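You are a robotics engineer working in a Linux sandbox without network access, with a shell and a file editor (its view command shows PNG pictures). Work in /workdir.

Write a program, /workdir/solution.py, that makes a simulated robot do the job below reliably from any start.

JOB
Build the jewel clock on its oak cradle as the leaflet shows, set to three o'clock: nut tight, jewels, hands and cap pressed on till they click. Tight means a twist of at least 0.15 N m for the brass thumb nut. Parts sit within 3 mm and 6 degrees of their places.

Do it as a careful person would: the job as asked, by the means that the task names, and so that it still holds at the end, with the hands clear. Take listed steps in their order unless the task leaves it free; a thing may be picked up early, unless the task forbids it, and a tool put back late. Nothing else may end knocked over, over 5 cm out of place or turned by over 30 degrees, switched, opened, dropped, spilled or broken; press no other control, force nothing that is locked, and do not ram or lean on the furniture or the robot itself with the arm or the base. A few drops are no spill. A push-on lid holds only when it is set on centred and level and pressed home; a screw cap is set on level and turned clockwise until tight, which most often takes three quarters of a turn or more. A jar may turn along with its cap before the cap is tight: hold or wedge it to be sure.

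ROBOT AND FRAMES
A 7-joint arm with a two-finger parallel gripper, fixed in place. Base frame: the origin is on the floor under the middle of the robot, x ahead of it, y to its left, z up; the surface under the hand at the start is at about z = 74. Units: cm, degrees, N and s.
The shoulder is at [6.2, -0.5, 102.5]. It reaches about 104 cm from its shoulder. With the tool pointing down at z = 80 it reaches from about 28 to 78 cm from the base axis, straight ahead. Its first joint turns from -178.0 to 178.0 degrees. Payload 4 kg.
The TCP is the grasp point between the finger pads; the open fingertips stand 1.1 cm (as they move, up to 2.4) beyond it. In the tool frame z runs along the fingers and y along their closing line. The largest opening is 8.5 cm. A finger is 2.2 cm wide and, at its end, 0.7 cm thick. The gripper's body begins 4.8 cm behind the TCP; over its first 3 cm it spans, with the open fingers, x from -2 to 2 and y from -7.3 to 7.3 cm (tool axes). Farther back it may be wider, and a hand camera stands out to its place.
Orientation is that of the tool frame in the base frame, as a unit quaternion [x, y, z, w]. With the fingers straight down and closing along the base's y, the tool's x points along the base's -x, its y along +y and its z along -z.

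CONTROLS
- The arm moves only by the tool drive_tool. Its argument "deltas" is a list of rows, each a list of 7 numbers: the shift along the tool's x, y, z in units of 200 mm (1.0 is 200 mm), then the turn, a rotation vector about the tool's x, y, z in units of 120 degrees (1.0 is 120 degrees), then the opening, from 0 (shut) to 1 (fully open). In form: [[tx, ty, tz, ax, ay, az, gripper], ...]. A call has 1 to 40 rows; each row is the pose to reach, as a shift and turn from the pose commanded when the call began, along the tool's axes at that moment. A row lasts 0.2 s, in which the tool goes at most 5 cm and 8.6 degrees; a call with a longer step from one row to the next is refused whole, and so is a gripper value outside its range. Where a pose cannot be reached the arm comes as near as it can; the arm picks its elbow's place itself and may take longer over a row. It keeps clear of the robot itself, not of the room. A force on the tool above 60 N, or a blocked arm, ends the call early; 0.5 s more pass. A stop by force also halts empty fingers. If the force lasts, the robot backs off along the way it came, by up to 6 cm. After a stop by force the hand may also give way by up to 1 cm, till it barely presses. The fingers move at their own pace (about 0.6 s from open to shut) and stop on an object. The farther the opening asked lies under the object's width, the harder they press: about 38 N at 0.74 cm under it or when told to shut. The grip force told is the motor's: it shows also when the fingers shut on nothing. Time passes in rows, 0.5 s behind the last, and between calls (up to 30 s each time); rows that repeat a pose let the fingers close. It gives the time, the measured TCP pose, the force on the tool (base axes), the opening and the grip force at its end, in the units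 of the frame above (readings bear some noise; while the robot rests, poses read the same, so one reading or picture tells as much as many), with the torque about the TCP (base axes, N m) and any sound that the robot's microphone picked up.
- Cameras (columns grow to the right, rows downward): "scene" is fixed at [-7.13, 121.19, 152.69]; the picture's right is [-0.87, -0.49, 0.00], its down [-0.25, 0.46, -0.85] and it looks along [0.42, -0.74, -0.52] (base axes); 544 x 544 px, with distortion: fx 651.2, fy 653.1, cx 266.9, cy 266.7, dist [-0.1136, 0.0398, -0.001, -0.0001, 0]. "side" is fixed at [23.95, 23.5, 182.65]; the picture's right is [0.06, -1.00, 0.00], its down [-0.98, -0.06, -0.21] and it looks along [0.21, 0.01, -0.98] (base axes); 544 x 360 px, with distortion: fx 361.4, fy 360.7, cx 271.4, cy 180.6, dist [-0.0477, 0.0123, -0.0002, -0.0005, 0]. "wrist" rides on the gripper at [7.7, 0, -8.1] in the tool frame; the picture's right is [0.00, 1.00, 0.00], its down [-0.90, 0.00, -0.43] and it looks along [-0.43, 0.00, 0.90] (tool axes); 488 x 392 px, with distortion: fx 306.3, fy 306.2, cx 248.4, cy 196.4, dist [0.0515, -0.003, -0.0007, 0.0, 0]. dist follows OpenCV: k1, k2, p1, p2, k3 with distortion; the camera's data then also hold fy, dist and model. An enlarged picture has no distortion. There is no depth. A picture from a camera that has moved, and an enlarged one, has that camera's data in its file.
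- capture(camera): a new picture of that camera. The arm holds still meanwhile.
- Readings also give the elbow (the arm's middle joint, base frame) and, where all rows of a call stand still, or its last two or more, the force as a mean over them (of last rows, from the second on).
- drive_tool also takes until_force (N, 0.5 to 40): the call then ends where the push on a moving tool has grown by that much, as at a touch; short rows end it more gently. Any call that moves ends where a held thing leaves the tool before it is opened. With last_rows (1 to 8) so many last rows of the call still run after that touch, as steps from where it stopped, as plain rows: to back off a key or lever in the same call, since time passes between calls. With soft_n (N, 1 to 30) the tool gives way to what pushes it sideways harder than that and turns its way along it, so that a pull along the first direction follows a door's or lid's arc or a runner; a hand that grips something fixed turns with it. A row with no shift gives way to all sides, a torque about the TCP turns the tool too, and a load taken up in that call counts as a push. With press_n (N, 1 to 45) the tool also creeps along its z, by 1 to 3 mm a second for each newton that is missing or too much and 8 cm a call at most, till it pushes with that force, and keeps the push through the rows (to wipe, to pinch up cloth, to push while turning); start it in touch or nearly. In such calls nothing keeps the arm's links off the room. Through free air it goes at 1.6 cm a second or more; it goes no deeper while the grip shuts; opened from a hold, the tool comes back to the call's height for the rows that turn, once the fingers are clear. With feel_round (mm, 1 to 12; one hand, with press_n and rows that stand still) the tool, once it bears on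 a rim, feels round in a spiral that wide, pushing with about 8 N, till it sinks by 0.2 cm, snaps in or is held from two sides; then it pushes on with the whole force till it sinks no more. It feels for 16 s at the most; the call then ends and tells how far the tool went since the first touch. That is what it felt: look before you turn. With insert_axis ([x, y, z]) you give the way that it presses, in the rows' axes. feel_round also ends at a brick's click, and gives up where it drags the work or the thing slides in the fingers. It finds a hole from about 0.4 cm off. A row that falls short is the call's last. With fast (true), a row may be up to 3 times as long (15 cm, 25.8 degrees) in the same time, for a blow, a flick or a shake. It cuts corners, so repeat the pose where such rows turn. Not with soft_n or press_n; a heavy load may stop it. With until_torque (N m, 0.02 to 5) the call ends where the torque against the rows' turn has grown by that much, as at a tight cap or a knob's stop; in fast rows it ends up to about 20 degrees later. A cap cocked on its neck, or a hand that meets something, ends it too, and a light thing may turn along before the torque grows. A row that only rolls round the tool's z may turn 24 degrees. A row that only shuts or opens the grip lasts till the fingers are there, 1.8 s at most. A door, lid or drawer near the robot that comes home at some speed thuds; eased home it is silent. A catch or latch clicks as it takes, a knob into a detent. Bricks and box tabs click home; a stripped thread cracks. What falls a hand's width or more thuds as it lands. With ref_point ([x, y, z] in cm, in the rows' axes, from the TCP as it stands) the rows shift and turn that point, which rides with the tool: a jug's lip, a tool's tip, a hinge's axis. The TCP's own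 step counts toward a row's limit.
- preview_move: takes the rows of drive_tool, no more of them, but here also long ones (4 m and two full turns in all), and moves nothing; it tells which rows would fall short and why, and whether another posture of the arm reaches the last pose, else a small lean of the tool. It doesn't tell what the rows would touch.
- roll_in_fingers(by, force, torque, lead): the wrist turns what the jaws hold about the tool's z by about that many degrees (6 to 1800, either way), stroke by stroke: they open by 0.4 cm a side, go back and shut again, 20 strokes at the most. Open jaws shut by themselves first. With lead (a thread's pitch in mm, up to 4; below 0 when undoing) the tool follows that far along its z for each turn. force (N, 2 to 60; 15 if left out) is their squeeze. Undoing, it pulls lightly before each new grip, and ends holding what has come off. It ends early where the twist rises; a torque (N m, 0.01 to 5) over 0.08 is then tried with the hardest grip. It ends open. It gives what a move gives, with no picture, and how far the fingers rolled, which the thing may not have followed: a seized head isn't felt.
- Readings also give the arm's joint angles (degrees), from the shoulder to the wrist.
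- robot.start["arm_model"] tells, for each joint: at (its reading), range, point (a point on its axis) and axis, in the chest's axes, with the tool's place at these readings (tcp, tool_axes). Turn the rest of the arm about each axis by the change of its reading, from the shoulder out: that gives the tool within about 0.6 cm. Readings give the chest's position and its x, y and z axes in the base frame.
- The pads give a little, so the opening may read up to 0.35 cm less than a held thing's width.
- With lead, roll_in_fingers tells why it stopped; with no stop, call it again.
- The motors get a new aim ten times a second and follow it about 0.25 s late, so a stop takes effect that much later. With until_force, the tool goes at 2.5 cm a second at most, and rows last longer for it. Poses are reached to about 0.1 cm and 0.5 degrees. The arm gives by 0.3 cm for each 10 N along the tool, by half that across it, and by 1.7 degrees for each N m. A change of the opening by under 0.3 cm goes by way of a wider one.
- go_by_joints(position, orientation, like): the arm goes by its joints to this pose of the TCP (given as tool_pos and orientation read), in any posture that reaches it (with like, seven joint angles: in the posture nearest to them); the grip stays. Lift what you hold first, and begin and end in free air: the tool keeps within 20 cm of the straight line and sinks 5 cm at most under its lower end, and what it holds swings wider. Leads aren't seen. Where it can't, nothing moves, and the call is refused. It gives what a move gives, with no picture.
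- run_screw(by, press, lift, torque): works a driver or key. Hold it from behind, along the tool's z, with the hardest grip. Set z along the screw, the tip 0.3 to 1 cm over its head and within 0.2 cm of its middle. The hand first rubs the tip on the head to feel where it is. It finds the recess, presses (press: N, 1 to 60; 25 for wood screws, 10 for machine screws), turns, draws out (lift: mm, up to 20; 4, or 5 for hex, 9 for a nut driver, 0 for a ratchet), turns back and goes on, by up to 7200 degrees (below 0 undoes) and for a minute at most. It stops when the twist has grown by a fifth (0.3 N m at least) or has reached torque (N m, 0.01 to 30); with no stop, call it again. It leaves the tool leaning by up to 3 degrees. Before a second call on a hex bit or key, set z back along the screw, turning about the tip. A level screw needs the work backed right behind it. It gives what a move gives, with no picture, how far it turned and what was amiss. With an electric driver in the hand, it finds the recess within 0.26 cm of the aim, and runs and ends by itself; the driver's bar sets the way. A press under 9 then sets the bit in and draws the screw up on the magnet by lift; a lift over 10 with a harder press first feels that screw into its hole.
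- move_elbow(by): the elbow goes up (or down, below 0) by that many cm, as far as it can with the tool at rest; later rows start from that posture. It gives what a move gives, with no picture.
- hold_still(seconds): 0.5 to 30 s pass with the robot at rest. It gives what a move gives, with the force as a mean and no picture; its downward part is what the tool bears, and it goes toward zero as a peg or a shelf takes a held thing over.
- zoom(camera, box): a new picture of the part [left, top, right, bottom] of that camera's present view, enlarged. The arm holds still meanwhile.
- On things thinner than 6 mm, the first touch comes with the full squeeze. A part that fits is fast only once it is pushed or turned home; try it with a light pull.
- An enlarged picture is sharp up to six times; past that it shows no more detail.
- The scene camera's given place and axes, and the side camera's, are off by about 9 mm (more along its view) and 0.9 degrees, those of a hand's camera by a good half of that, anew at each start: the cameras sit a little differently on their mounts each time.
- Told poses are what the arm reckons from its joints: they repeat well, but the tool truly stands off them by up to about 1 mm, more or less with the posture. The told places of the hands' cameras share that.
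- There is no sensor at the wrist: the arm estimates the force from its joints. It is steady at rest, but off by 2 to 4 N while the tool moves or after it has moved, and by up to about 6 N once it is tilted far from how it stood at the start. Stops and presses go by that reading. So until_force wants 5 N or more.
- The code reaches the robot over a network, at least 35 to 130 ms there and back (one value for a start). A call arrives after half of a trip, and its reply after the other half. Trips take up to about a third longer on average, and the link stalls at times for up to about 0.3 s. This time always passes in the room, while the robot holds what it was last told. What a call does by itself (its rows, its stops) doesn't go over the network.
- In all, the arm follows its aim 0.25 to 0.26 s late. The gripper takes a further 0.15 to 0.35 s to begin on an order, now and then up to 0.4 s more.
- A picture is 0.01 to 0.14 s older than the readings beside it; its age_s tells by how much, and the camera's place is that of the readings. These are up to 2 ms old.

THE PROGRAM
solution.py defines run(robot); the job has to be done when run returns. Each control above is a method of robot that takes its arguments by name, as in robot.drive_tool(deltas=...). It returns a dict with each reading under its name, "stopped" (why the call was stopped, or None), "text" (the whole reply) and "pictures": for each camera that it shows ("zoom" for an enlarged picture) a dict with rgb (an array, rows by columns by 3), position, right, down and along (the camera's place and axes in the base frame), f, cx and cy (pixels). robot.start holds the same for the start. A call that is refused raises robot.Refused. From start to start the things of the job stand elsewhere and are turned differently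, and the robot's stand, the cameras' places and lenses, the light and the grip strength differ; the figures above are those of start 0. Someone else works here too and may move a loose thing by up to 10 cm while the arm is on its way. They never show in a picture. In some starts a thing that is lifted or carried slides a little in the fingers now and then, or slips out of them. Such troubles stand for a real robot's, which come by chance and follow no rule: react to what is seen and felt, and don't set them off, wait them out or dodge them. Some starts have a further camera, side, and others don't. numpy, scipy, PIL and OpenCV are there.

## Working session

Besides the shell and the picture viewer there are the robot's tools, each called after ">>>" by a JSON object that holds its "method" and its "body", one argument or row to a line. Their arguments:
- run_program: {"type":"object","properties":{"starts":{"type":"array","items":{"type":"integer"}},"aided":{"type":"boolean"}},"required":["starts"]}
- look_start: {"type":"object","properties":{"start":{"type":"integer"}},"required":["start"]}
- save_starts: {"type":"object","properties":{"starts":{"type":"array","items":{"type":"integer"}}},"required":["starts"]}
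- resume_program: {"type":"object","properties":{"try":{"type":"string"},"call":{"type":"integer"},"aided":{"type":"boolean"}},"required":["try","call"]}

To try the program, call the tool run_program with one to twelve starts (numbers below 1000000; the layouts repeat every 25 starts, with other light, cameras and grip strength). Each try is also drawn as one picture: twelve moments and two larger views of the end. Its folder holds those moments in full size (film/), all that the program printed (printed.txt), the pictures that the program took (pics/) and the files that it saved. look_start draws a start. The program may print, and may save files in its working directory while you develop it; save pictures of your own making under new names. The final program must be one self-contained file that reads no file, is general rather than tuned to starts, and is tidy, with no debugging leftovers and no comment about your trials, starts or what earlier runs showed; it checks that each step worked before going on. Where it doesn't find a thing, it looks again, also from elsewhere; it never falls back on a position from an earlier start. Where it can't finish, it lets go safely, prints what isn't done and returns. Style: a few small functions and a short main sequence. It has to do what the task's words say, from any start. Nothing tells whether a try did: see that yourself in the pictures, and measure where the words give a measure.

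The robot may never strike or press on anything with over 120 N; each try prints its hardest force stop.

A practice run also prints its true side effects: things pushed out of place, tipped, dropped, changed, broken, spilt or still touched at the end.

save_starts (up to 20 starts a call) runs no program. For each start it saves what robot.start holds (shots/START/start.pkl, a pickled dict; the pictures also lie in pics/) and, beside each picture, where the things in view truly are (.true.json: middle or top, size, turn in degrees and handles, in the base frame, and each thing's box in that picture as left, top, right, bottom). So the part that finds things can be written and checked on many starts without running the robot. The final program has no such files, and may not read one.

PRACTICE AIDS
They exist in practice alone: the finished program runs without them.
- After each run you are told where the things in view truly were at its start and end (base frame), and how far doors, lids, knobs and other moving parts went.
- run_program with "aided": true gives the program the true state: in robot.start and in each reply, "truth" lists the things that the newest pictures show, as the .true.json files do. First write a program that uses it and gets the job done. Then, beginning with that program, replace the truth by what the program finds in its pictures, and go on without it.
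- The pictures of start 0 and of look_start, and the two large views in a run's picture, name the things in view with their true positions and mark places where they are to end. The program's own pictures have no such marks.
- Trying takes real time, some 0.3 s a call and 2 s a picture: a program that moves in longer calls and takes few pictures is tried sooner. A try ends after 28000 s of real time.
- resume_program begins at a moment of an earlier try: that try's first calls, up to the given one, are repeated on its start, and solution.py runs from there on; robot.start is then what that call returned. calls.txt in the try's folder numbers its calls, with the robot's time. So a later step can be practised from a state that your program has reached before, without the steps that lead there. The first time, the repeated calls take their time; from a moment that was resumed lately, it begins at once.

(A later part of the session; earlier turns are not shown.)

```bash
cd /workdir && cat src/c_vision.py src/h_bench.py
```

```text
# ---------------------------------------------------------------- fitting shapes to pictures

FREE, LEVEL, SLIDE = (0, 0, 0, 0, 0, 0), (0, 0, 0, 99, 99, 0), (0, 0, 999, 99, 99, 0)


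def to_lab(rgb):
    return cv2.cvtColor(rgb.clip(0, 1).astype(np.float32), cv2.COLOR_RGB2Lab)


def camera_pose(picture):
    axes = np.c_[picture["right"], picture["down"], picture["along"]]
    return pose(picture["position"], Rotation.from_matrix(axes).as_rotvec(degrees=True))


class View:
    """A picture of the hand's camera, with the camera's and the tool's pose."""

    def __init__(self, picture, mount, fix, width):
        self.rgb, self.f, self.centre = picture["rgb"], picture["f"], np.array([picture["cx"], picture["cy"]])
        self.size = np.array(self.rgb.shape[1::-1])
        self.told = camera_pose(picture)
        self.camera, self.tool = self.told @ fix, self.told @ inv(mount)
        self.covers = [(fingers(width), self.tool)]
        self.lab = cv2.GaussianBlur(to_lab(self.rgb / 255), (0, 0), 1.0)
        gx, gy = (cv2.Sobel(self.lab, cv2.CV_32F, d, 1 - d, scale=1 / 8) for d in (1, 0))
        self.faint = 0.35 + 2 * float(np.median(norm(gx)))
        slopes = [norm(gx * np.float32(np.cos(a)) + gy * np.float32(np.sin(a))) for a in np.arange(8) * np.pi / 8]
        maps = []
        for k in range(8):
            crisp = (slopes[k] - np.maximum(0.6 * slopes[k - 4], cv2.GaussianBlur(slopes[k], (0, 0), 4))).clip(0)
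            maps.append(cv2.blur(cv2.dilate(crisp / (crisp + self.faint), np.ones((3, 3))), (3, 3))[::2, ::2] - 0.25)
        self.maps = np.array(maps)

    def project(self, points):
        q = apply(inv(self.camera), points)
        return q[..., :2] / q[..., 2:] * self.f + self.centre

    def on_plane(self, pixels, z):
        rays = np.insert((np.array(pixels, float) - self.centre) / self.f, 2, 1, axis=-1) @ self.camera[:3, :3].T
        return self.camera[:3, 3] + rays * (z - self.camera[2, 3]) / rays[..., 2:]

    def sees(self, points, margin=3):
        pixels = self.project(points)
        seen = ((pixels > margin) & (pixels < self.size - margin)).all(1)
        for shape, T in self.covers:
            seen &= ~shape.hides(apply(inv(T), points), apply(inv(T), self.camera[:3, 3]))
        return seen

    def outline(self, shape, T):
        """The shape's visible edges: points, pixels, normals and lengths in the picture."""
        points, spans = shape.edges(apply(inv(T), self.camera[:3, 3]))
        points, spans = apply(T, points), spans @ T[:3, :3].T
        seen = self.sees(points)
        points, pixels = points[seen], self.project(points[seen])
        along = self.project(points + spans[seen]) - pixels
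        crowd = cKDTree(pixels).query_ball_point(pixels, 2.0, return_length=True)
        return points, pixels, unit(along)[:, ::-1] * (1, -1), norm(along) / crowd

    def match(self, shape, T, reach):
        """For each edge point, the offset to the best edge within reach pixels, and that edge's strength."""
        points, pixels, normals, lengths = self.outline(shape, T)
        if not len(points):
            return points, pixels, normals, lengths, lengths, lengths
        steps = np.arange(-reach - 1.5, reach + 1.6, 0.5)
        spots = (pixels[:, None] + normals[:, None] * steps[:, None]).astype(np.float32)
        profile = cv2.remap(self.lab, spots[..., 0], spots[..., 1], cv2.INTER_LINEAR, borderMode=cv2.BORDER_REPLICATE)
        slope = norm(profile[:, 4:] - profile[:, :-4]) / 2
        before, here, after, steps = slope[:, :-2], slope[:, 1:-1], slope[:, 2:], steps[3:-3]
        strength = (here >= before) * (here >= after) * here ** 2 / (here ** 2 + self.faint ** 2 * 2)
        best = np.arange(len(points)), (strength * np.exp(-0.5 * (steps / reach) ** 2)).argmax(1)
        fine = (before[best] - after[best]) / (before[best] - 2 * here[best] + after[best] - 1e-6) / 4
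        return points, pixels, normals, lengths, steps[best[1]] + fine.clip(-0.25, 0.25), strength[best]

    def votes(self, shape, T, reach):
        """How well the outline lies on edges, for each shift in the picture (in steps of two pixels)."""
        _, pixels, normals, lengths = self.outline(shape, T)
        if getattr(self, "reach", None) != reach:
            padded = np.pad(self.maps, ((0, 0), (reach, reach), (reach, reach)))
            self.reach, self.windows = reach, np.lib.stride_tricks.sliding_window_view(padded, (2 * reach + 1,) * 2, (1, 2))
        bins = np.round(np.arctan2(normals[:, 1], normals[:, 0]) * 8 / np.pi).astype(int) % 8
        u, v = np.round(pixels / 2).astype(int).T
        return np.tensordot(lengths.astype(np.float32), self.windows[bins, v, u], 1)


def search(views, shape, guesses, span, rise=0.0):
    """Shifts each guess (all near one place) by up to span sideways and rise upward onto the edges; best first."""
    at = apply(guesses[0], shape.corners.mean(0))
    step = 2.5 * norm(at - views[0].camera[:3, 3]) / views[0].f
    flat, tall = np.arange(-int(span / step), int(span / step) + 1) * step, np.arange(-int(rise / step / 2), int(rise / step / 2) + 1) * step * 2
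    shifts = np.stack(np.meshgrid(flat, flat, tall), -1).reshape(-1, 3)
    moves = [np.round((v.project(at + shifts) - v.project(at)) / 2).astype(int) for v in views]
    reaches = [abs(m).max() for m in moves]
    found = []
    for T in guesses:
        total = sum(v.votes(shape, T, r)[m[:, 1] + r, m[:, 0] + r] for v, m, r in zip(views, moves, reaches))
        found.append((total.max(), nudged(T, shifts[total.argmax()])))
    return [T for _, T in sorted(found, key=lambda f: -f[0])]


def refine(views, shape, start, hold=FREE):
    """Least-squares fit of a pose to the edges; hold ties its shift (cm) and turn (degrees) to the start."""
    T, prior = start, np.diag((np.array(hold) + (1, 1, 1, 0.1, 0.1, 0.1)) ** 2)
    for reach in (5, 4, 3, 2, 2):
        slopes, offsets, strengths = [], [], []
        for view in views:
            points, pixels, normals, lengths, offset, strength = view.match(shape, T, reach)
            slope = np.stack([((view.project(points + 0.01 * axis) - pixels) * normals).sum(1) * 100 for axis in (X, Y, Z)], 1)
            slopes.append(np.c_[slope, np.radians(np.cross(points - T[:3, 3], slope))])
            offsets.append(offset)
            strengths.append(strength * lengths / 6)
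        A, offset, strength = (np.concatenate(v) for v in (slopes, offsets, strengths))
        gone, step = np.r_[T[:3, 3] - start[:3, 3], turn_of(T @ inv(start))], np.zeros(6)
        for _ in range(4):
            weight = strength / (1 + ((offset - A @ step) / (0.4 * reach)) ** 2)
            step = np.linalg.solve(A.T * weight @ A + prior, A.T * weight @ offset - prior @ gone)
        T = nudged(T, step[:3], step[3:])
    return T


def support(views, shape, T):
    """The share of the outline that lies on edges, and the evidence for the pose in pixels of edge."""
    length, offset, strength = (np.concatenate(v) for v in zip(*[view.match(shape, T, 3)[3:] for view in views]))
    met = (length * strength * np.exp(-0.5 * (offset / 1.3) ** 2)).sum()
    return met / (length.sum() + 1e-9), met - 0.3 * length.sum()


def best_fit(views, shape, guesses, hold=FREE):
    return max((refine(views, shape, T, hold) for T in guesses), key=lambda T: support(views, shape, T)[1])


def track(views, shape, guesses, span, hold):
    """Finds a shape again near where it should be; returns its pose and the share of its outline that shows."""
    T = best_fit(views, shape, search(views, shape, guesses, span)[:5] + guesses[:1], hold)
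    return shown(views, shape, T), support(views, shape, T)[0]


# ---------------------------------------------------------------- the bench: what stands in the hand's way

SLACK = 1.3  # how much wider than a part the fingers open to take it
FURNITURE = np.array([(-99, 99, -99, 99, BENCH_Z), (-16, 16, -40, 40, BOARD_Z), (0, 99, 42.5, 99, 4.5),
                      (-99, 99, -99, WALL, 99)])  # table, board, tray and wall: x and y from and to, and the top
CRADLE_BLOCK = np.array([(-9.2, 11.2, -9.2, 9.2, 0)])
BULK = {"face": [(9.2, 0.6), (2.3, 1.6)], "movement": [(3.4, 1.6), (0.6, 7.2)], "ring": [(1.2, 0.4)], "washer": [(1.4, 0.4)],
        "nut": [(1.2, 0.8)], "hand": [(0.8, 0.9)], "cap": [(0.7, 1.3)], **{colour: [(1.0, 1.7)] for colour in HUES}}


@cache
def hand_points(width, slack=SLACK):
    """Points on the fingers, open and shut on this width, then points that keep the rest of the hand 1 cm clear."""
    tip, near = fingertip(width), width / 2
    pads = [(x, s * y, z) for x in (-1.1, -0.55, 0, 0.55, 1.1) for s in (-1, 1)
            for y, z in [(near, tip), (near + 0.7, tip), (near + slack / 2 + 0.75, tip - 0.05), (near + slack / 2 + 1.7, tip - 1.5)]]
    links = [(x, s * y, z) for x in (-2.6, 0, 2.6) for s in (-1, 1) for y, z in [(near + 4.5, -1), (1.5, -1), (7.5, -4), (4, -4)]]
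    body = [r * toward(a) + z * Z for r, z in [(4.8, -7), (5, -12), (5.5, -18), (5.5, -26), (6, -33)] for a in range(0, 360, 45)]
    fittings = [(x, y, z) for x, z in [(10.2, -8), (7.5, -6), (-7, -8), (9, -16)] for y in (-2.5, 2.5)]
    return np.array(pads), np.array(links + body + fittings)


def gaps_to_blocks(points, blocks):
    x, y, z = np.moveaxis(points, -1, 0)[..., None]
    x0, x1, y0, y1, top = blocks.T
    return np.maximum(np.max([x0 - x, x - x1, y0 - y, y - y1], 0) - 0.1, z - top)


class Bench:
    """What is known of the bench: the clock so far, the loose parts and the part in the fingers."""

    def __init__(self, arm):
        self.arm = arm
        self.frame = self.clock = calibrate(arm, find_cradle(arm))
        self.survey = Survey(arm, self.frame)
        self.survey.look_everywhere()
        self.todo = list(PARTS)
        self.part = self.held = None  # the part in the fingers and its pose in the tool's frame
        self.lost_at, self.tried = None, []  # where a part was last lost, and where the next one was sought in vain
        self.parked = []  # where parts were set down
        self.runout = 0 * Z  # where the shaft stands in the face's hole
        self.leaflet = LEAFLET  # how near its foot may be

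    def seat(self, part):
        return self.clock @ pose(self.runout * (part.seat[2, 3] > 2.5)) @ part.seat

    def near_clock(self, point):
        return point is not None and norm((point - self.clock[:3, 3])[:2]) < 12

    def on_clock(self, points):
        return (abs(apply(inv(self.clock), points)[..., :2] - (1, 0)) < (10.5, 9.5)).all(-1)

    def by_leaflet(self, points):
        """Which points may lie over the leaflet, whose drawings can pass for parts."""
        local = apply(inv(self.frame), points)
        return (local[..., 0] > LEAFLET + 1.6) & (abs(local[..., 1] + 3) < 29)

    def on_dial(self, points):
        """Which points lie over the face, whose pattern can pass for parts."""
        dial = self.clock[:3, 3:].T if self.has(FACE) else self.survey.spots("face", 0.45)[0][:1]
        return (norm(points[..., None, :2] - dial[:, :2]) < 9.2).any(-1)

    def loose(self, kind):
        """Where parts of this kind seem to lie on the bench."""
        spots = self.survey.spots(kind, 0.45)[0]
        return spots[~self.on_clock(spots) & ~self.by_leaflet(spots)]

    def fitted(self):
        return [part for part in PARTS if part not in self.todo]

    def has(self, shape):
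        return any(part.shape is shape for part in self.fitted())

    def posts(self, but=None, T=None):
        """All but one part at the pose T, as upright cylinders in the base frame: x, y, radius and top."""
        own = apply(T, np.r_[but.shape.points[::2], [but.middle]]) if but else np.zeros((1, 3))
        things = [(apply(self.clock, (9.9, y, 0)), [(0.4, 1.5)]) for y in (-1.45, 1.45)]
        things += [(self.seat(part)[:3, 3], BULK[part.kind]) for part in self.fitted()]
        things += [(apply(self.clock, socket), [(1.1, 0.45)]) for socket in SOCKETS if self.has(FACE)]
        for kind in dict.fromkeys(part.kind for part in self.todo):
            count, rise = {"face": (1, 0.5), "movement": (1, 0), "ring": (1, 1.3), "washer": (1, 1.3)}.get(kind, (4, 0))
            apart = 1.2 if but and (but.folds or but.kind == kind) else 0.5
            things += [(spot + (rise - 0.7) * Z, np.add(BULK[kind], (0.1, 0))) for spot in self.loose(kind)[:count]
                       if norm((own - spot)[:, :2]).min() > apart]
        things += [(apply(self.frame, (-11.5, y, BOARD_Z)), [(0.4, 1.8)]) for y in (24.5, 30.5)]  # the ring's and washer's pegs
        return np.array([(*foot[:2], radius, foot[2] + height) for foot, bulk in things for radius, height in bulk])

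    def gaps(self, points, posts):
        """Roughly how far each point is from the nearest thing."""
        local = apply(inv(self.frame), points)
        x, y, z = np.moveaxis(local, -1, 0)[..., None]
        leaflet = np.max([self.leaflet + 0.45 * (z - BENCH_Z) - x, abs(y + 3) - 29, z - 26], 0)
        rounds = np.maximum(norm(points[..., None, :2] - posts[:, :2]) - posts[:, 2] - 0.2, points[..., 2:] - posts[:, 3])
        cradle = gaps_to_blocks(apply(inv(self.clock), points), CRADLE_BLOCK)
        return np.concatenate([gaps_to_blocks(local, FURNITURE), cradle, rounds, leaflet], -1).min(-1)

    def leeway(self, T, posts, width):
        """How far the hand's body stays clear of things at this pose, and the elbow of the wall."""
        elbow = apply(inv(self.frame), elbow_of(T))[1] - WALL - 11
        return min(self.gaps(apply(T, hand_points(width)[1]), posts).min(), elbow)

    def aloft(self, T):
        """The pose raised till the hand and its load pass over everything: low, but high near the shaft and the tray."""
        pads, rest = hand_points(max(self.arm.width, self.arm.opening if self.part is None else 0))
        load = apply(self.held, self.part.corners) if self.part else pads
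        points = apply(T, np.r_[pads, rest + 0.5 * Z, load])
        local = apply(inv(self.frame), points)
        shaft = self.clock[:3, 3:].T if self.has(MOVEMENT) else self.loose("movement")[:1]
        tall = (norm(points[:, None, :2] - shaft[:, :2]) < 4).any(1) | (local[:, 0] > -3) & (local[:, 1] > 39.5)
        return nudged(T, max(0, (np.where(tall, 6.4 + 0.6 * self.has(CAP), 3.2) - local[:, 2]).max()) * Z)

    def rise(self):
        self.arm.move(self.aloft(self.arm.at))

    def travel(self, goal):
        """Up, across and down to the goal."""
        if self.arm.sags() or self.arm.is_wound_up():
            self.rise()
            self.arm.straighten(self.frame[:3, 3])
        start = self.aloft(self.arm.at)
        path = [start] + line_to(start, self.aloft(goal), 2.8 if self.part else 4.0)
        heights = np.array([self.aloft(T)[2, 3] for T in path])
        heights[:-1] = np.maximum(heights[:-1], heights[1:])
        heights[1:] = np.maximum(heights[1:], heights[:-1])
        heights = np.minimum(np.maximum.accumulate(heights), np.maximum.accumulate(heights[::-1])[::-1])
        path = [nudged(T, (height - T[2, 3]) * Z) for T, height in zip(path, heights)]
        self.arm.move(path[0], *path, path[-1], goal, step=3.0 if self.part else 4.6)
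        if norm((self.arm.at - drawn_in(goal))[:3, 3]) > 1 or norm(turn_of(inv(goal) @ self.arm.at)) > 4:
            raise Trouble("the arm did not get there")

    def picture_from(self, T, point, half):
        self.travel(T)
        return self.arm.picture(point, half)

    def look_at(self, point, half):
        """Two enlarged pictures of a place, from either side; by the leaflet or the wall the hand keeps back."""
        distance, posts = max(22, 2.6 * half), self.posts()
        for lean, aside in product((0, 15, 30), (0, distance / 3)):
            poses = [self.arm.viewpoint(point, distance, 0, lean, aside + side * distance / 4) for side in (-1, 1)]
            if min(self.leeway(T, posts, FULL_OPENING) for T in poses) > 0:
                return [self.picture_from(T, point, half) for T in poses]
        raise Trouble("a place is out of sight")

    def look_across(self, point, half):
        """Up to two slanting pictures of a place, from the left and from the right."""
        views, posts = [], self.posts()
        for side in (-1, 1):
            poses = [self.arm.viewpoint(point, max(20, 2.6 * half), side * heading, -17) for heading in (90, 60, 120, 30)]
            poses = [T for T in poses if self.leeway(T, posts, FULL_OPENING) > 1]
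            views += [self.picture_from(T, point, half) for T in poses[:1]]
        return views


# ---------------------------------------------------------------- finding things

FAINT, FAIR, CLEAR, SURE = 0.33, 0.48, 0.55, 0.68  # shares of a part's outline that show in the pictures


def tilt_of(T):
    return np.degrees(np.arccos(np.clip(T[2, 2], -1, 1)))


def lowest(part, T):
    return apply(T, part.corners)[:, 2].min()


def darkness(view, point):
    """How light the picture is at a point, as a share of what lies around it."""
    def light(radius):
        pixels = view.project(point + np.array([radius * toward(angle) for angle in range(0, 360, 20)]))
        return np.median([view.lab[v, u, 0] for u, v in pixels.clip(0, view.size - 1).astype(int)])
    return light(0.45) / light(1.8)


def tints_at(views, bench, points):
    """How strongly each of the jewels' colours shows at these points."""
    rgb = [view.rgb[v, u] for view in views for u, v in view.project(points).clip(0, view.size - 1).astype(int)]
    lab = to_lab(np.array([rgb]) * bench.survey.gains)
    return {name: tint(lab, hue).mean() for name, hue in HUES.items()}


def colour_of(views, bench, T):
    """The name of the colour of the jewel at this pose, and whether it stands out from the ground around it."""
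    inside = tints_at(views, bench, apply(T, (JEWEL.points - 0.8 * Z) * 0.8 + 0.8 * Z))
    around = tints_at(views, bench, apply(T, 0.8 * Z) + lathe((2, 0))[0])
    name = max(HUES, key=inside.get); trace("colour", name, inside[name], around[name])
    return name, inside[name] > around[name] + 14


def fit_lying(views, bench, shape, ways, centre, spot, span):
    """The best fit of a shape that lies on the bench in one of these ways, with its centre near the spot."""
    guesses = []
    for way in ways:
        T = pose(turn=turn_of(bench.frame)) @ way
        guesses.append(nudged(T, np.r_[(spot - apply(T, centre))[:2], spot[2] - 0.9 - apply(T, shape.corners)[:, 2].min()]))
    rise = 2.4 if shape is MOVEMENT and bench.on_clock(spot) else 1.4
    return best_fit(views, shape, search(views, shape, guesses, span, rise)[:12])


def fit_hand(views, bench, spot):
    """Finds a dark hub first and then the blade on it; returns which hand it is and its pose."""
    hub = fit_lying(views, bench, HUB, FLAT, 0.42 * Z, spot, 2.5)
    centre = apply(hub, 0.42 * Z)
    trace("hub", support(views, HUB, hub)[0], np.array([darkness(view, centre) for view in views]))
    if min(darkness(view, centre) for view in views) > 0.65:
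        return HUB, hub
    guesses = [pose(centre) @ way @ pose(-0.42 * Z) for way in STREWN]
    fits = [(shape, best_fit(views, shape, search(views, shape, guesses, 0.3, 0.6)[:12])) for shape in (HOUR, MINUTE)]
    return max(fits, key=lambda fit: support(views, *fit)[1])


def polish(views, part, T):
    """Rocks a doubtful fit to and fro, for a part that lies at an odd angle."""
    pivot = min(part.middle[2], 1) * Z
    for _ in range(2):
        guesses = [T @ pose(pivot, turn) @ pose(-pivot) for turn in product((0, -8, 8), repeat=3)]
        T = best_fit(views, part.shape, search(views, part.shape, guesses, 0.6, 0.6)[:5] + [T])
    return T


def is_plausible(views, bench, part, T):
    """A part is not sunk into the face or a fitted jewel, nor drawn on the leaflet; a jewel has its colour, a hand its hub."""
    height, middle = lowest(part, T) - bench.frame[2, 3], apply(T, part.middle)
    jewels = [apply(bench.seat(other), other.middle) for other in bench.fitted() if other.shape is JEWEL]
    if bench.has(FACE) and norm((T - bench.clock)[:2, 3]) < 8 and height < 0.2 or any(norm(middle - jewel) < 1.2 for jewel in jewels):
        return False
    if bench.by_leaflet(middle) and abs(height - BENCH_Z) > 0.4:
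        return False
    if part.shape is JEWEL:
        return colour_of(views, bench, T)[0] == part.kind
    return part.kind != "hand" or support(views, HUB, T)[0] > 0.4


def recognise(views, bench, part, spot):
    """The part's pose near the spot, or None if the pictures show something else; and how much of its outline shows."""
    shape = part.shape
    if part.kind == "hand":
        shape, T = fit_hand(views, bench, spot)
    else:
        T = fit_lying(views, bench, shape, part.turns, min(part.middle[2], 1) * Z, spot, 1.5 + 0.3 * min(part.radius, 7))
    if shape is part.shape and support(views, shape, T)[0] < SURE:
        T = polish(views, part, T)
    if part.folds > 1:
        T = best_fit(views, shape, [T @ pose(turn=360 * k / part.folds * Z) for k in range(part.folds)])
    share = support(views, shape, T)[0]
    trace("recognise", part.name, shape is part.shape, share, rel(shown(views, shape, T), bench.frame))
    LOG and LOG[-1].update(spot=spot)
    vivid = shape is JEWEL and colour_of(views, bench, T)[1]
    least = CLEAR if part.folds > 1 or bench.on_dial(T[:3, 3]) or bench.by_leaflet(T[:3, 3]) else FAINT if vivid else FAIR
    if shape is not part.shape or share < least or not is_plausible(views, bench, part, T):
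        return None, share * (shape is not HUB)
    return settle(views, bench, part, T), share


def settle(views, bench, part, T):
    """A part that lies nearly level lies quite level: on the table, the board, a peg, the cradle or the face."""
    rest = round(tilt_of(T) / 90) * 90
    if abs(tilt_of(T) - rest) < (4 if part.folds else 9):
        T = nudged(T, turn=swing(T[:3, 2], unit(T[:3, 2] * ((1, 1, 0) if rest == 90 else Z))))
        rise = min(bench.frame[2, 3] + np.array([BENCH_Z, BOARD_Z, BOARD_Z + 1, -0.4, 0, 0.6]) - lowest(part, T), key=abs)
        if abs(rise) < 0.45:
            T = refine(views, part.shape, nudged(T, rise * Z), SLIDE)
    return T


def examine(bench, part, spot):
    """The part's pose at this spot, or None; what is in doubt or tipped over is also looked at from the sides."""
    point, half = spot + (part.shape is MOVEMENT) * 2 * Z, min(part.radius + 2.2, 12.5)
    bench.tried.append(spot)
    views = bench.look_at(point, half)
    T, share = recognise(views, bench, part, spot)
    if FAINT < share < SURE or T is not None and tilt_of(T) > 20:
        T, share = recognise(views + bench.look_across(point, half), bench, part, spot)
    if T is not None and share > SURE:
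        bench.tried.pop()
    return T


def caught_on_shaft(bench, part):
    """The pose of a clock hand that hangs on the shaft's tip, or None."""
    views = bench.look_at(bench.clock[:3, 3] + 3 * Z, 8.5)
    guesses = [bench.clock @ pose(5.3 * Z) @ way @ pose(-part.middle) for way in turns(range(0, 360, 5), *np.outer(range(0, 61, 12), Y))]
    T = shown(views, part.shape, best_fit(views, part.shape, search(views, part.shape, guesses, 1.0, 0.8)[:12]))
    trace("on shaft", support(views, part.shape, T)[0], rel(T, bench.clock))
    return T if support(views, part.shape, T)[0] > SURE else None


def likeliest(bench, part):
    """The best place to look next and its worth; places on the clock, far from a loss or tried before count less."""
    spots, worth = bench.survey.spots(part.kind, 0.25)

    def near(points, radius):
        return sum(norm((spots - point)[:, :2]) < radius for point in points)

    on_dial = bench.on_dial(spots) & (part.shape is not FACE)
    away = np.full(len(spots), 99) if bench.lost_at is None else norm((spots - bench.lost_at)[:, :2])
    worth = worth - 0.6 * near(bench.tried, 1.5) - 9 * near([bench.seat(other)[:3, 3] for other in bench.fitted()[3:]], 1.4)
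    worth -= on_dial * (0.2 + 0.4 * near(apply(bench.clock, SOCKETS), 1)) + 0.3 * bench.by_leaflet(spots)
    worth -= (on_dial | bench.on_clock(spots) | bench.by_leaflet(spots)) * 0.8 * (away > 16)
    worth += 0.6 - ((away - 8) / 30).clip(0, 0.6)
    return (spots[worth.argmax()], worth.max()) if worth.max(initial=-9) > -2 else (None, 0)


def find(bench, part):
    """Tries the likely places in turn, and looks over the bench again when they fail."""
    T = caught_on_shaft(bench, part) if part.kind == "hand" and bench.near_clock(bench.lost_at) else None
    if T is not None:
        return T
    for sweep in range(4):
        if sweep:
            bench.survey.look_everywhere()
        for _ in range(4):
            spot, worth = likeliest(bench, part)
            if spot is None:
                break
            trace("try", worth, apply(inv(bench.frame), spot))
            T = examine(bench, part, spot)
            if T is not None:
                return T
            if worth > 0.6:
                bench.survey.look_around(spot)
    raise Impasse(f"the {part.name} is nowhere to be seen")


def find_clock(bench):
    """Finds the cradle, or the face on it, again after it may have been moved."""
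    shape, folds = (FACE_ON_CRADLE, 12) if bench.has(FACE) else (CRADLE, 1)
    views = bench.look_at(bench.clock[:3, 3], 15)
    T, _ = track(views, shape, [bench.clock @ pose(turn=yaw * Z) for yaw in range(0, 360 // folds, 3)], 11, SLIDE)
    T = best_fit(views, shape, [T @ pose(turn=360 * k / folds * Z) for k in range(folds)], SLIDE)
    trace("clock", support(views, shape, T)[0], rel(T, bench.clock))
    if support(views, shape, T)[0] > 0.4 and (norm((T - bench.clock)[:3, 3]) > 0.25 or norm(turn_of(inv(bench.clock) @ T)) > 1):
        bench.clock = T
```

```bash
cd /workdir && cat src/i_grasp.py src/k_main.py
```

```text
# ---------------------------------------------------------------- choosing a hold

LEANS = (-35, 55)  # how far the hand can lean, with its camera underneath and on top
STEEPEST = 78  # how far it can lean a little way above the board
FLATS = [22.5 + 45 * k for k in range(-4, 4)]  # held from these headings, a clock hand's hub does not turn in the fingers
SHIFTS = np.array([(x, 0, z) for x in np.arange(-1.5, 1.6, 0.25) for z in np.arange(-0.4, 1.3, 0.05)])


def lean_of(T):
    return np.degrees(np.arctan2(T[2, 0], -T[2, 2]))


def approaches(bench, T, headings=None):
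    """The ways to come at a part from above: cost, and the tool's heading and angle in the part's frame."""
    level = np.cross(T[:3, 2], Z) if 5 < tilt_of(T) < 175 else bench.frame[:3, 1]
    for heading in headings or bearing(level @ T[:3, :3]) + np.arange(0, 360, 15):
        for angle in range(-180, 180, 5):
            tool = T @ pointing((0, 0, 0), heading, angle)
            if abs(tool[2, 1]) < 0.25 and LEANS[0] - 1 < lean_of(tool) < LEANS[1] + 1 and reachable(tool @ pose(-3 * Z)):
                yield abs(tilt_and_heading(tool)[1]) / 150 + 2 * abs(tool[2, 1]) + abs(lean_of(tool)) / 100, heading, angle


def hold_at(bench, part, T, posts, heading, angle, up, keep):
    """The best hold from one direction whose fingers stay above keep along up: its cost and the tool in the part's frame."""
    G, tip = pointing(part.middle, heading, angle) @ pose(-fingertip(part.width) * Z), fingertip(part.width)
    pads = hand_points(part.width)[0] + SHIFTS[:, None]
    line = apply(inv(G), np.linspace(*part.side, 15)[:, None] * Z) - SHIFTS[:, None]
    inside = np.minimum(1.1 - abs(line[..., 0]), tip - line[..., 2] + 0.15 * abs(np.cos(np.radians(angle))))
    contact = (inside / 0.3).clip(0, 1).mean(1)
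    margin = 0.12 if part.keep > 0 else 0  # for a thin part the fingertips go right down
    clash = np.maximum(margin - bench.gaps(apply(T @ G, pads), posts).min(1), keep - (apply(G, pads) @ up).min(1))
    own = apply(inv(G), part.shape.points[::2]) if part.folds else np.zeros((1, 3))
    own = own[abs(abs(own[:, 1]) - part.width / 2 - 0.8) < 0.7] - SHIFTS[:, None]
    clash = np.maximum(clash, 0.12 + np.minimum(1.1 - abs(own[..., 0]), tip - own[..., 2]).max(1, initial=-1))
    cost = 3 * (1 - contact) + 10 * (0.3 - contact).clip(0) + 20 * clash.clip(0) + 0.4 * abs(SHIFTS[:, 0])
    G = G @ pose(SHIFTS[cost.argmin()])
    return cost.min() + 3 * max(0, -bench.leeway(T @ G, posts, part.width)), G


def best_hold(bench, part, T, options, limit):
    """Picks among (cost, heading, angle, up, keep) options; returns the tool's pose in the part's frame, or None, and up."""
    posts, best = bench.posts(part, T), (limit, None, None)
    for extra, *option in sorted(options, key=lambda option: option[0]):
        if extra > best[0] - 0.5:
            break
        cost, G = hold_at(bench, part, T, posts, *option)
        if cost < 4.5 and cost + extra < best[0] and workable(T @ G):
            best = (cost + extra, G, option[2]); note = cost, extra, option[:2], lean_of(T @ G), tilt_and_heading(T @ G)[1]
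    trace("hold", *(note if best[1] is not None else ["none"]))
    return best[1:]


def plan_fitting(bench, part, T):
    """A hold in which the part can go straight to its seat, or None."""
    seat, options = bench.seat(part), []

    @cache
    def cost_at_seat(heading, angle):
        tool = nudged(seat @ pointing(3 * Z, heading, angle), 2 * toward(azimuth(seat[:3, 3])))  # with reach to spare
        return abs(tilt_and_heading(tool)[1]) / 150 + 9 * (not workable(tool))

    for cost, heading, angle in approaches(bench, T, FLATS if part.kind == "hand" else None):
        if abs(angle) <= 30:
            blade_hidden = part.kind == "hand" and abs(heading) > 30
            cost += min(cost_at_seat(spin, angle) for spin in ([heading] if part.folds else range(0, 360, 15)))
            options.append((cost + blade_hidden + abs(angle) / 15, heading, angle, Z, part.keep))
    return best_hold(bench, part, T, options, 7)[0]


def plan_turning(bench, part, T):
    """A hold in which the part can be set down as near to upright as may be, and its direction that will then be up."""
    options = []
    for cost, heading, angle in approaches(bench, T):
        def up_at(lean):
            return (pointing(0 * Z, heading, angle) @ inv(pointing(0 * Z, 0, lean)))[:3, 2]

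        for rest, slack in [(0, part.slack)] + [(90, 15), (-90, 15), (180, 15)] * (part.turns is not FLAT):
            lean = np.clip(wrap(angle - rest), *LEANS)
            askew, floor = abs(wrap(angle - rest - lean)), (part.corners @ up_at(lean)).min()
            if askew <= slack and (rest == 0 or floor > -max(1.6, part.width * 0.8) or part.shape is MOVEMENT):
                extra = abs(rest) / 12 + 2 * askew / slack + abs(lean) / 60
                options.append((cost + extra, heading, angle, up_at(lean), floor + min(0.1, part.keep)))
        if part.kind == "hand" and 145 <= angle <= 155 and up_at(STEEPEST)[0] > 0.9:  # raised past upright, the blade tips it over
            options.append((cost + angle / 30, heading, angle, up_at(STEEPEST), -9))
    return best_hold(bench, part, T, options, 24)


# ---------------------------------------------------------------- taking and setting down

def pick(bench, part, T, G, width=0, twist=0):
    """Looks once more from just above, takes the part and lifts it; a twist first frees it from a catch."""
    arm, width = bench.arm, width or part.width
    arm.opening = width + SLACK
    bench.travel(nudged(T @ G, 5 * Z))
    view = arm.picture(apply(T, part.middle), min(part.radius + 1.2, 7))
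    seen, share = track([view], part.shape, [T], 0.6, SLIDE if part.folds or tilt_of(T) % 180 > 5 else SLIDE[:5] + (99,))
    trace("above", share, rel(seen, T), rel(view.tool, arm.at))
    if share < FAINT:
        raise Trouble("it has been moved")
    arm.move(nudged(seen @ G, 2.2 * Z))
    if arm.move(seen @ G, step=0.5, until_force=9) and arm.at[2, 3] > (seen @ G)[2, 3] + 0.25:
        raise Miss("the fingers met something")
    held = inv(arm.at) @ seen
    arm.grip(part.shut)
    trace("grip", arm.width, arm.reply["gripper_force"])
    if not min(width, part.width) - 0.4 < arm.width < max(width, part.width) + 0.3:
        arm.grip(width + SLACK)
        raise Miss("the fingers missed it")
    bench.part, bench.held, bench.tried = part, nudged(held, -apply(held, part.middle)[1] * Y), []
    bench.survey.forget(apply(seen, part.middle), 1.5 if part.kind == "hand" else part.radius + 0.6)
    if twist:
        arm.roll(twist, step=2); say(arm, "twist")
    arm.move(nudged(arm.at, 2.5 * Z), step=1)
    bench.leaflet = LEAFLET


def let_go(bench, slack):
    """Eases any push and opens the fingers a little."""
    arm = bench.arm
    if norm((arm.reading() - arm.at)[:3, 3]) > 0.12:
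        arm.move(arm.reading())
    arm.grip(arm.width + slack)
    bench.part = bench.held = None


def free_spot(bench, lean):
    """The tool's pose that stands its load on a fresh, clear part of the board, where the hand can go on turning it."""
    part, posts, best = bench.part, bench.posts(), (-np.inf, None)
    later = LEANS if tilt_of(pointing(0 * Z, 0, lean) @ bench.held) > 45 and lean <= LEANS[1] + 1 else ()
    points = np.r_[apply(bench.held, part.corners), *hand_points(part.width)]
    for x, y, heading in product(range(-12, 13, 2), (*range(-36, -12, 2), *range(14, 37, 2)), (0, -35, 35, -70, 70)):
        spot = apply(bench.frame, (x, y, BOARD_Z))
        room = min((norm(posts[:, :2] - spot[:2]) - posts[:, 2]).min(), abs(y) - 9.5, 17 - abs(x), 41 - abs(y)) - part.radius
        worth = min(room, 4) - abs(norm((spot - SHOULDER)[:2]) - 52) / 5 - norm(spot - bench.arm.at[:3, 3]) / 50 - abs(heading) / 40
        worth -= sum(norm((spot - used)[:2]) < 5 for used in bench.parked[-3:])
        if worth > best[0]:
            tool = pointing(spot, azimuth(spot) + heading, lean)
            tool = nudged(tool, np.r_[(spot - apply(tool @ bench.held, part.middle))[:2], spot[2] - apply(tool, points)[:, 2].min()])
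            for T in [tool] + [pointing(spot + Z, azimuth(spot) + heading, other) @ pose(-2 * Z) for other in later]:
                worth += 2 * min(0, bench.leeway(T, posts, part.width)) - 9 * (not workable(T))
            if worth > best[0] and workable(tool):
                best = worth, tool
    if best[1] is None:
        raise Trouble("there is no room to set it down")
    trace("spot", best[0], lean, rel(best[1], bench.frame)[:3], tilt_and_heading(best[1])[1])
    return best[1]


def set_down(bench, up=Z):
    """Stands the held part on the board, with its direction up as nearly upward as the hand can lean."""
    arm, part = bench.arm, bench.part
    up = bench.held[:3, :3] @ up
    tool = free_spot(bench, np.clip(np.degrees(np.arctan2(up[0], -up[2])), LEANS[0], STEEPEST if part.kind == "hand" else LEANS[1]))
    spot = apply(tool @ bench.held, part.middle)
    bench.travel(nudged(tool, 4 * Z))
    arm.move(nudged(tool, -0.1 * Z), step=0.25, until_force=8); say(arm, "down")
    let_go(bench, SLACK)
    bench.survey.expect(part.kind, spot)
    bench.parked.append(spot)
    arm.move(nudged(arm.at, 2.5 * Z), step=1.5)


def rescue(bench, part, T, missed):
    """Takes a part out of a tight place, gripped however it lies but not along the missed hold, to open ground."""
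    centre, posts, best = apply(T, part.middle), bench.posts(part, T), (np.inf, None, None)
    own = apply(T, part.shape.points) - centre
    for heading in azimuth(centre) + np.arange(-90, 90, 10):
        across = own[abs(own @ toward(heading)) < 1.1] @ toward(heading + 90)
        width, alike = np.ptp(across), 0 if missed is None else abs((T @ missed)[:3, 1] @ toward(heading + 90))
        lump = replace(part, width=min(width, 5), side=(-0.3, 0.3), folds=0)
        middle = pose(centre + (across.min() + width / 2) * toward(heading + 90))
        for lean in (0, -15, 15, 30):
            cost, G = hold_at(bench, lump, middle, posts, heading, lean, Z, -9)
            cost += width + 2 * alike + abs(lean) / 30
            if cost < best[0] and width < 5 and reachable(middle @ G):
                best = cost, inv(T) @ middle @ G, width; note = heading - azimuth(centre), lean, width
    if best[0] > 12:
        raise Trouble("the fingers cannot get at it")
    trace("rescue", best[0], *note)
    pick(bench, part, T, *best[1:])
    set_down(bench, T[2, :3])


# ---------------------------------------------------------------- the job

def recover(bench):
    """Gets the hand empty and clear, and looks at what has changed."""
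    arm, part = bench.arm, bench.part
    here = np.r_[apply(arm.at, 2 * Z)[:2], bench.frame[2, 3] + BOARD_Z]
    bench.leaflet = LEAFLET
    arm.grip(arm.opening)
    if part and arm.width > part.shut + 0.2:
        set_down(bench)
    else:
        bench.part = bench.held = None
        bench.rise()
        bench.survey.look_around(here)
        bench.lost_at = here
    if bench.near_clock(here):
        find_clock(bench)


def attempt(bench, part, awkward):
    """Brings the part one step on: out of a tight place, upright, or onto its seat; returns whether it is fitted."""
    if not bench.near_clock(bench.lost_at) or on_seat(bench, part, 0.7) is None:
        T = find(bench, part)
        bench.lost_at, bench.leaflet = None, max(LEAFLET, apply(inv(bench.frame) @ T, part.corners)[:, 0].max())
        hold, up = plan_fitting(bench, part, T), None
        if hold is None:
            hold, up = plan_turning(bench, part, T)
        if hold is None or awkward:
            rescue(bench, part, T, hold)
            return False
        pick(bench, part, T, hold)
        if up is not None:
            set_down(bench, up)
            return False
        mount(bench)
    bench.lost_at = None
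    secure(bench, part)
    return True


def install(bench, part):
    """Fits a part, and starts over when something goes wrong."""
    trouble, misses = None, 0
    for _ in range(16):
        try:
            if trouble:
                recover(bench)
            trouble, awkward, misses = None, misses == 2, misses % 2
            if attempt(bench, part, awkward):
                return
            checkpoint(bench, "turned " + part.name)
        except Trouble as new:
            trouble, misses = new, misses + isinstance(new, Miss)
            print(f"{part.name}: {trouble}"); trace("TROUBLE", part.name, trouble)
    raise Impasse(f"the {part.name} could not be fitted")


def build(bench):
    for _ in range(len(PARTS) + 8):
        if bench.todo:
            TAG[0] = bench.todo[0].name; checkpoint(bench, "next " + bench.todo[0].name)
            install(bench, bench.todo[0])
            bench.todo.pop(0)
            if loose_catches(bench) > 0 or not bench.todo:
                TAG[0] = "review"; checkpoint(bench, "review")
                review(bench)


def stand_clear(bench):
    """Sets down what the fingers still hold and lifts the hand away."""
    try:
        if bench.part:
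            recover(bench)
        bench.rise()
        bench.arm.move(nudged(bench.arm.at, 5 * Z))
    except (Trouble, Impasse) as trouble:
        print(f"Could not stand clear: {trouble}")


def set_up(arm):
    for _ in range(3):
        try:
            return Bench(arm)
        except Trouble as trouble:
            print(f"Setting up: {trouble}")
    raise Impasse("the bench could not be measured")


def main(robot):
    try:
        bench = restore(robot, BLOB) if BLOB else set_up(Arm(Proxy(robot)))
    except Impasse as trouble:
        print(f"Nothing is fitted: {trouble}")
        return
    try:
        build(bench)
    except (Trouble, Impasse) as trouble:
        print(f"Stopped: {trouble}")
    stand_clear(bench)
    undone = [part.name for part in bench.todo] + ["a click that was not heard"] * (loose_catches(bench) > 0)
    print("Not done: " + ", ".join(undone) if undone else "The clock is built and shows three o'clock.")


def run(robot):
    try:
        main(robot)
    except Exception:
        traceback.print_exc()
    dump()
```

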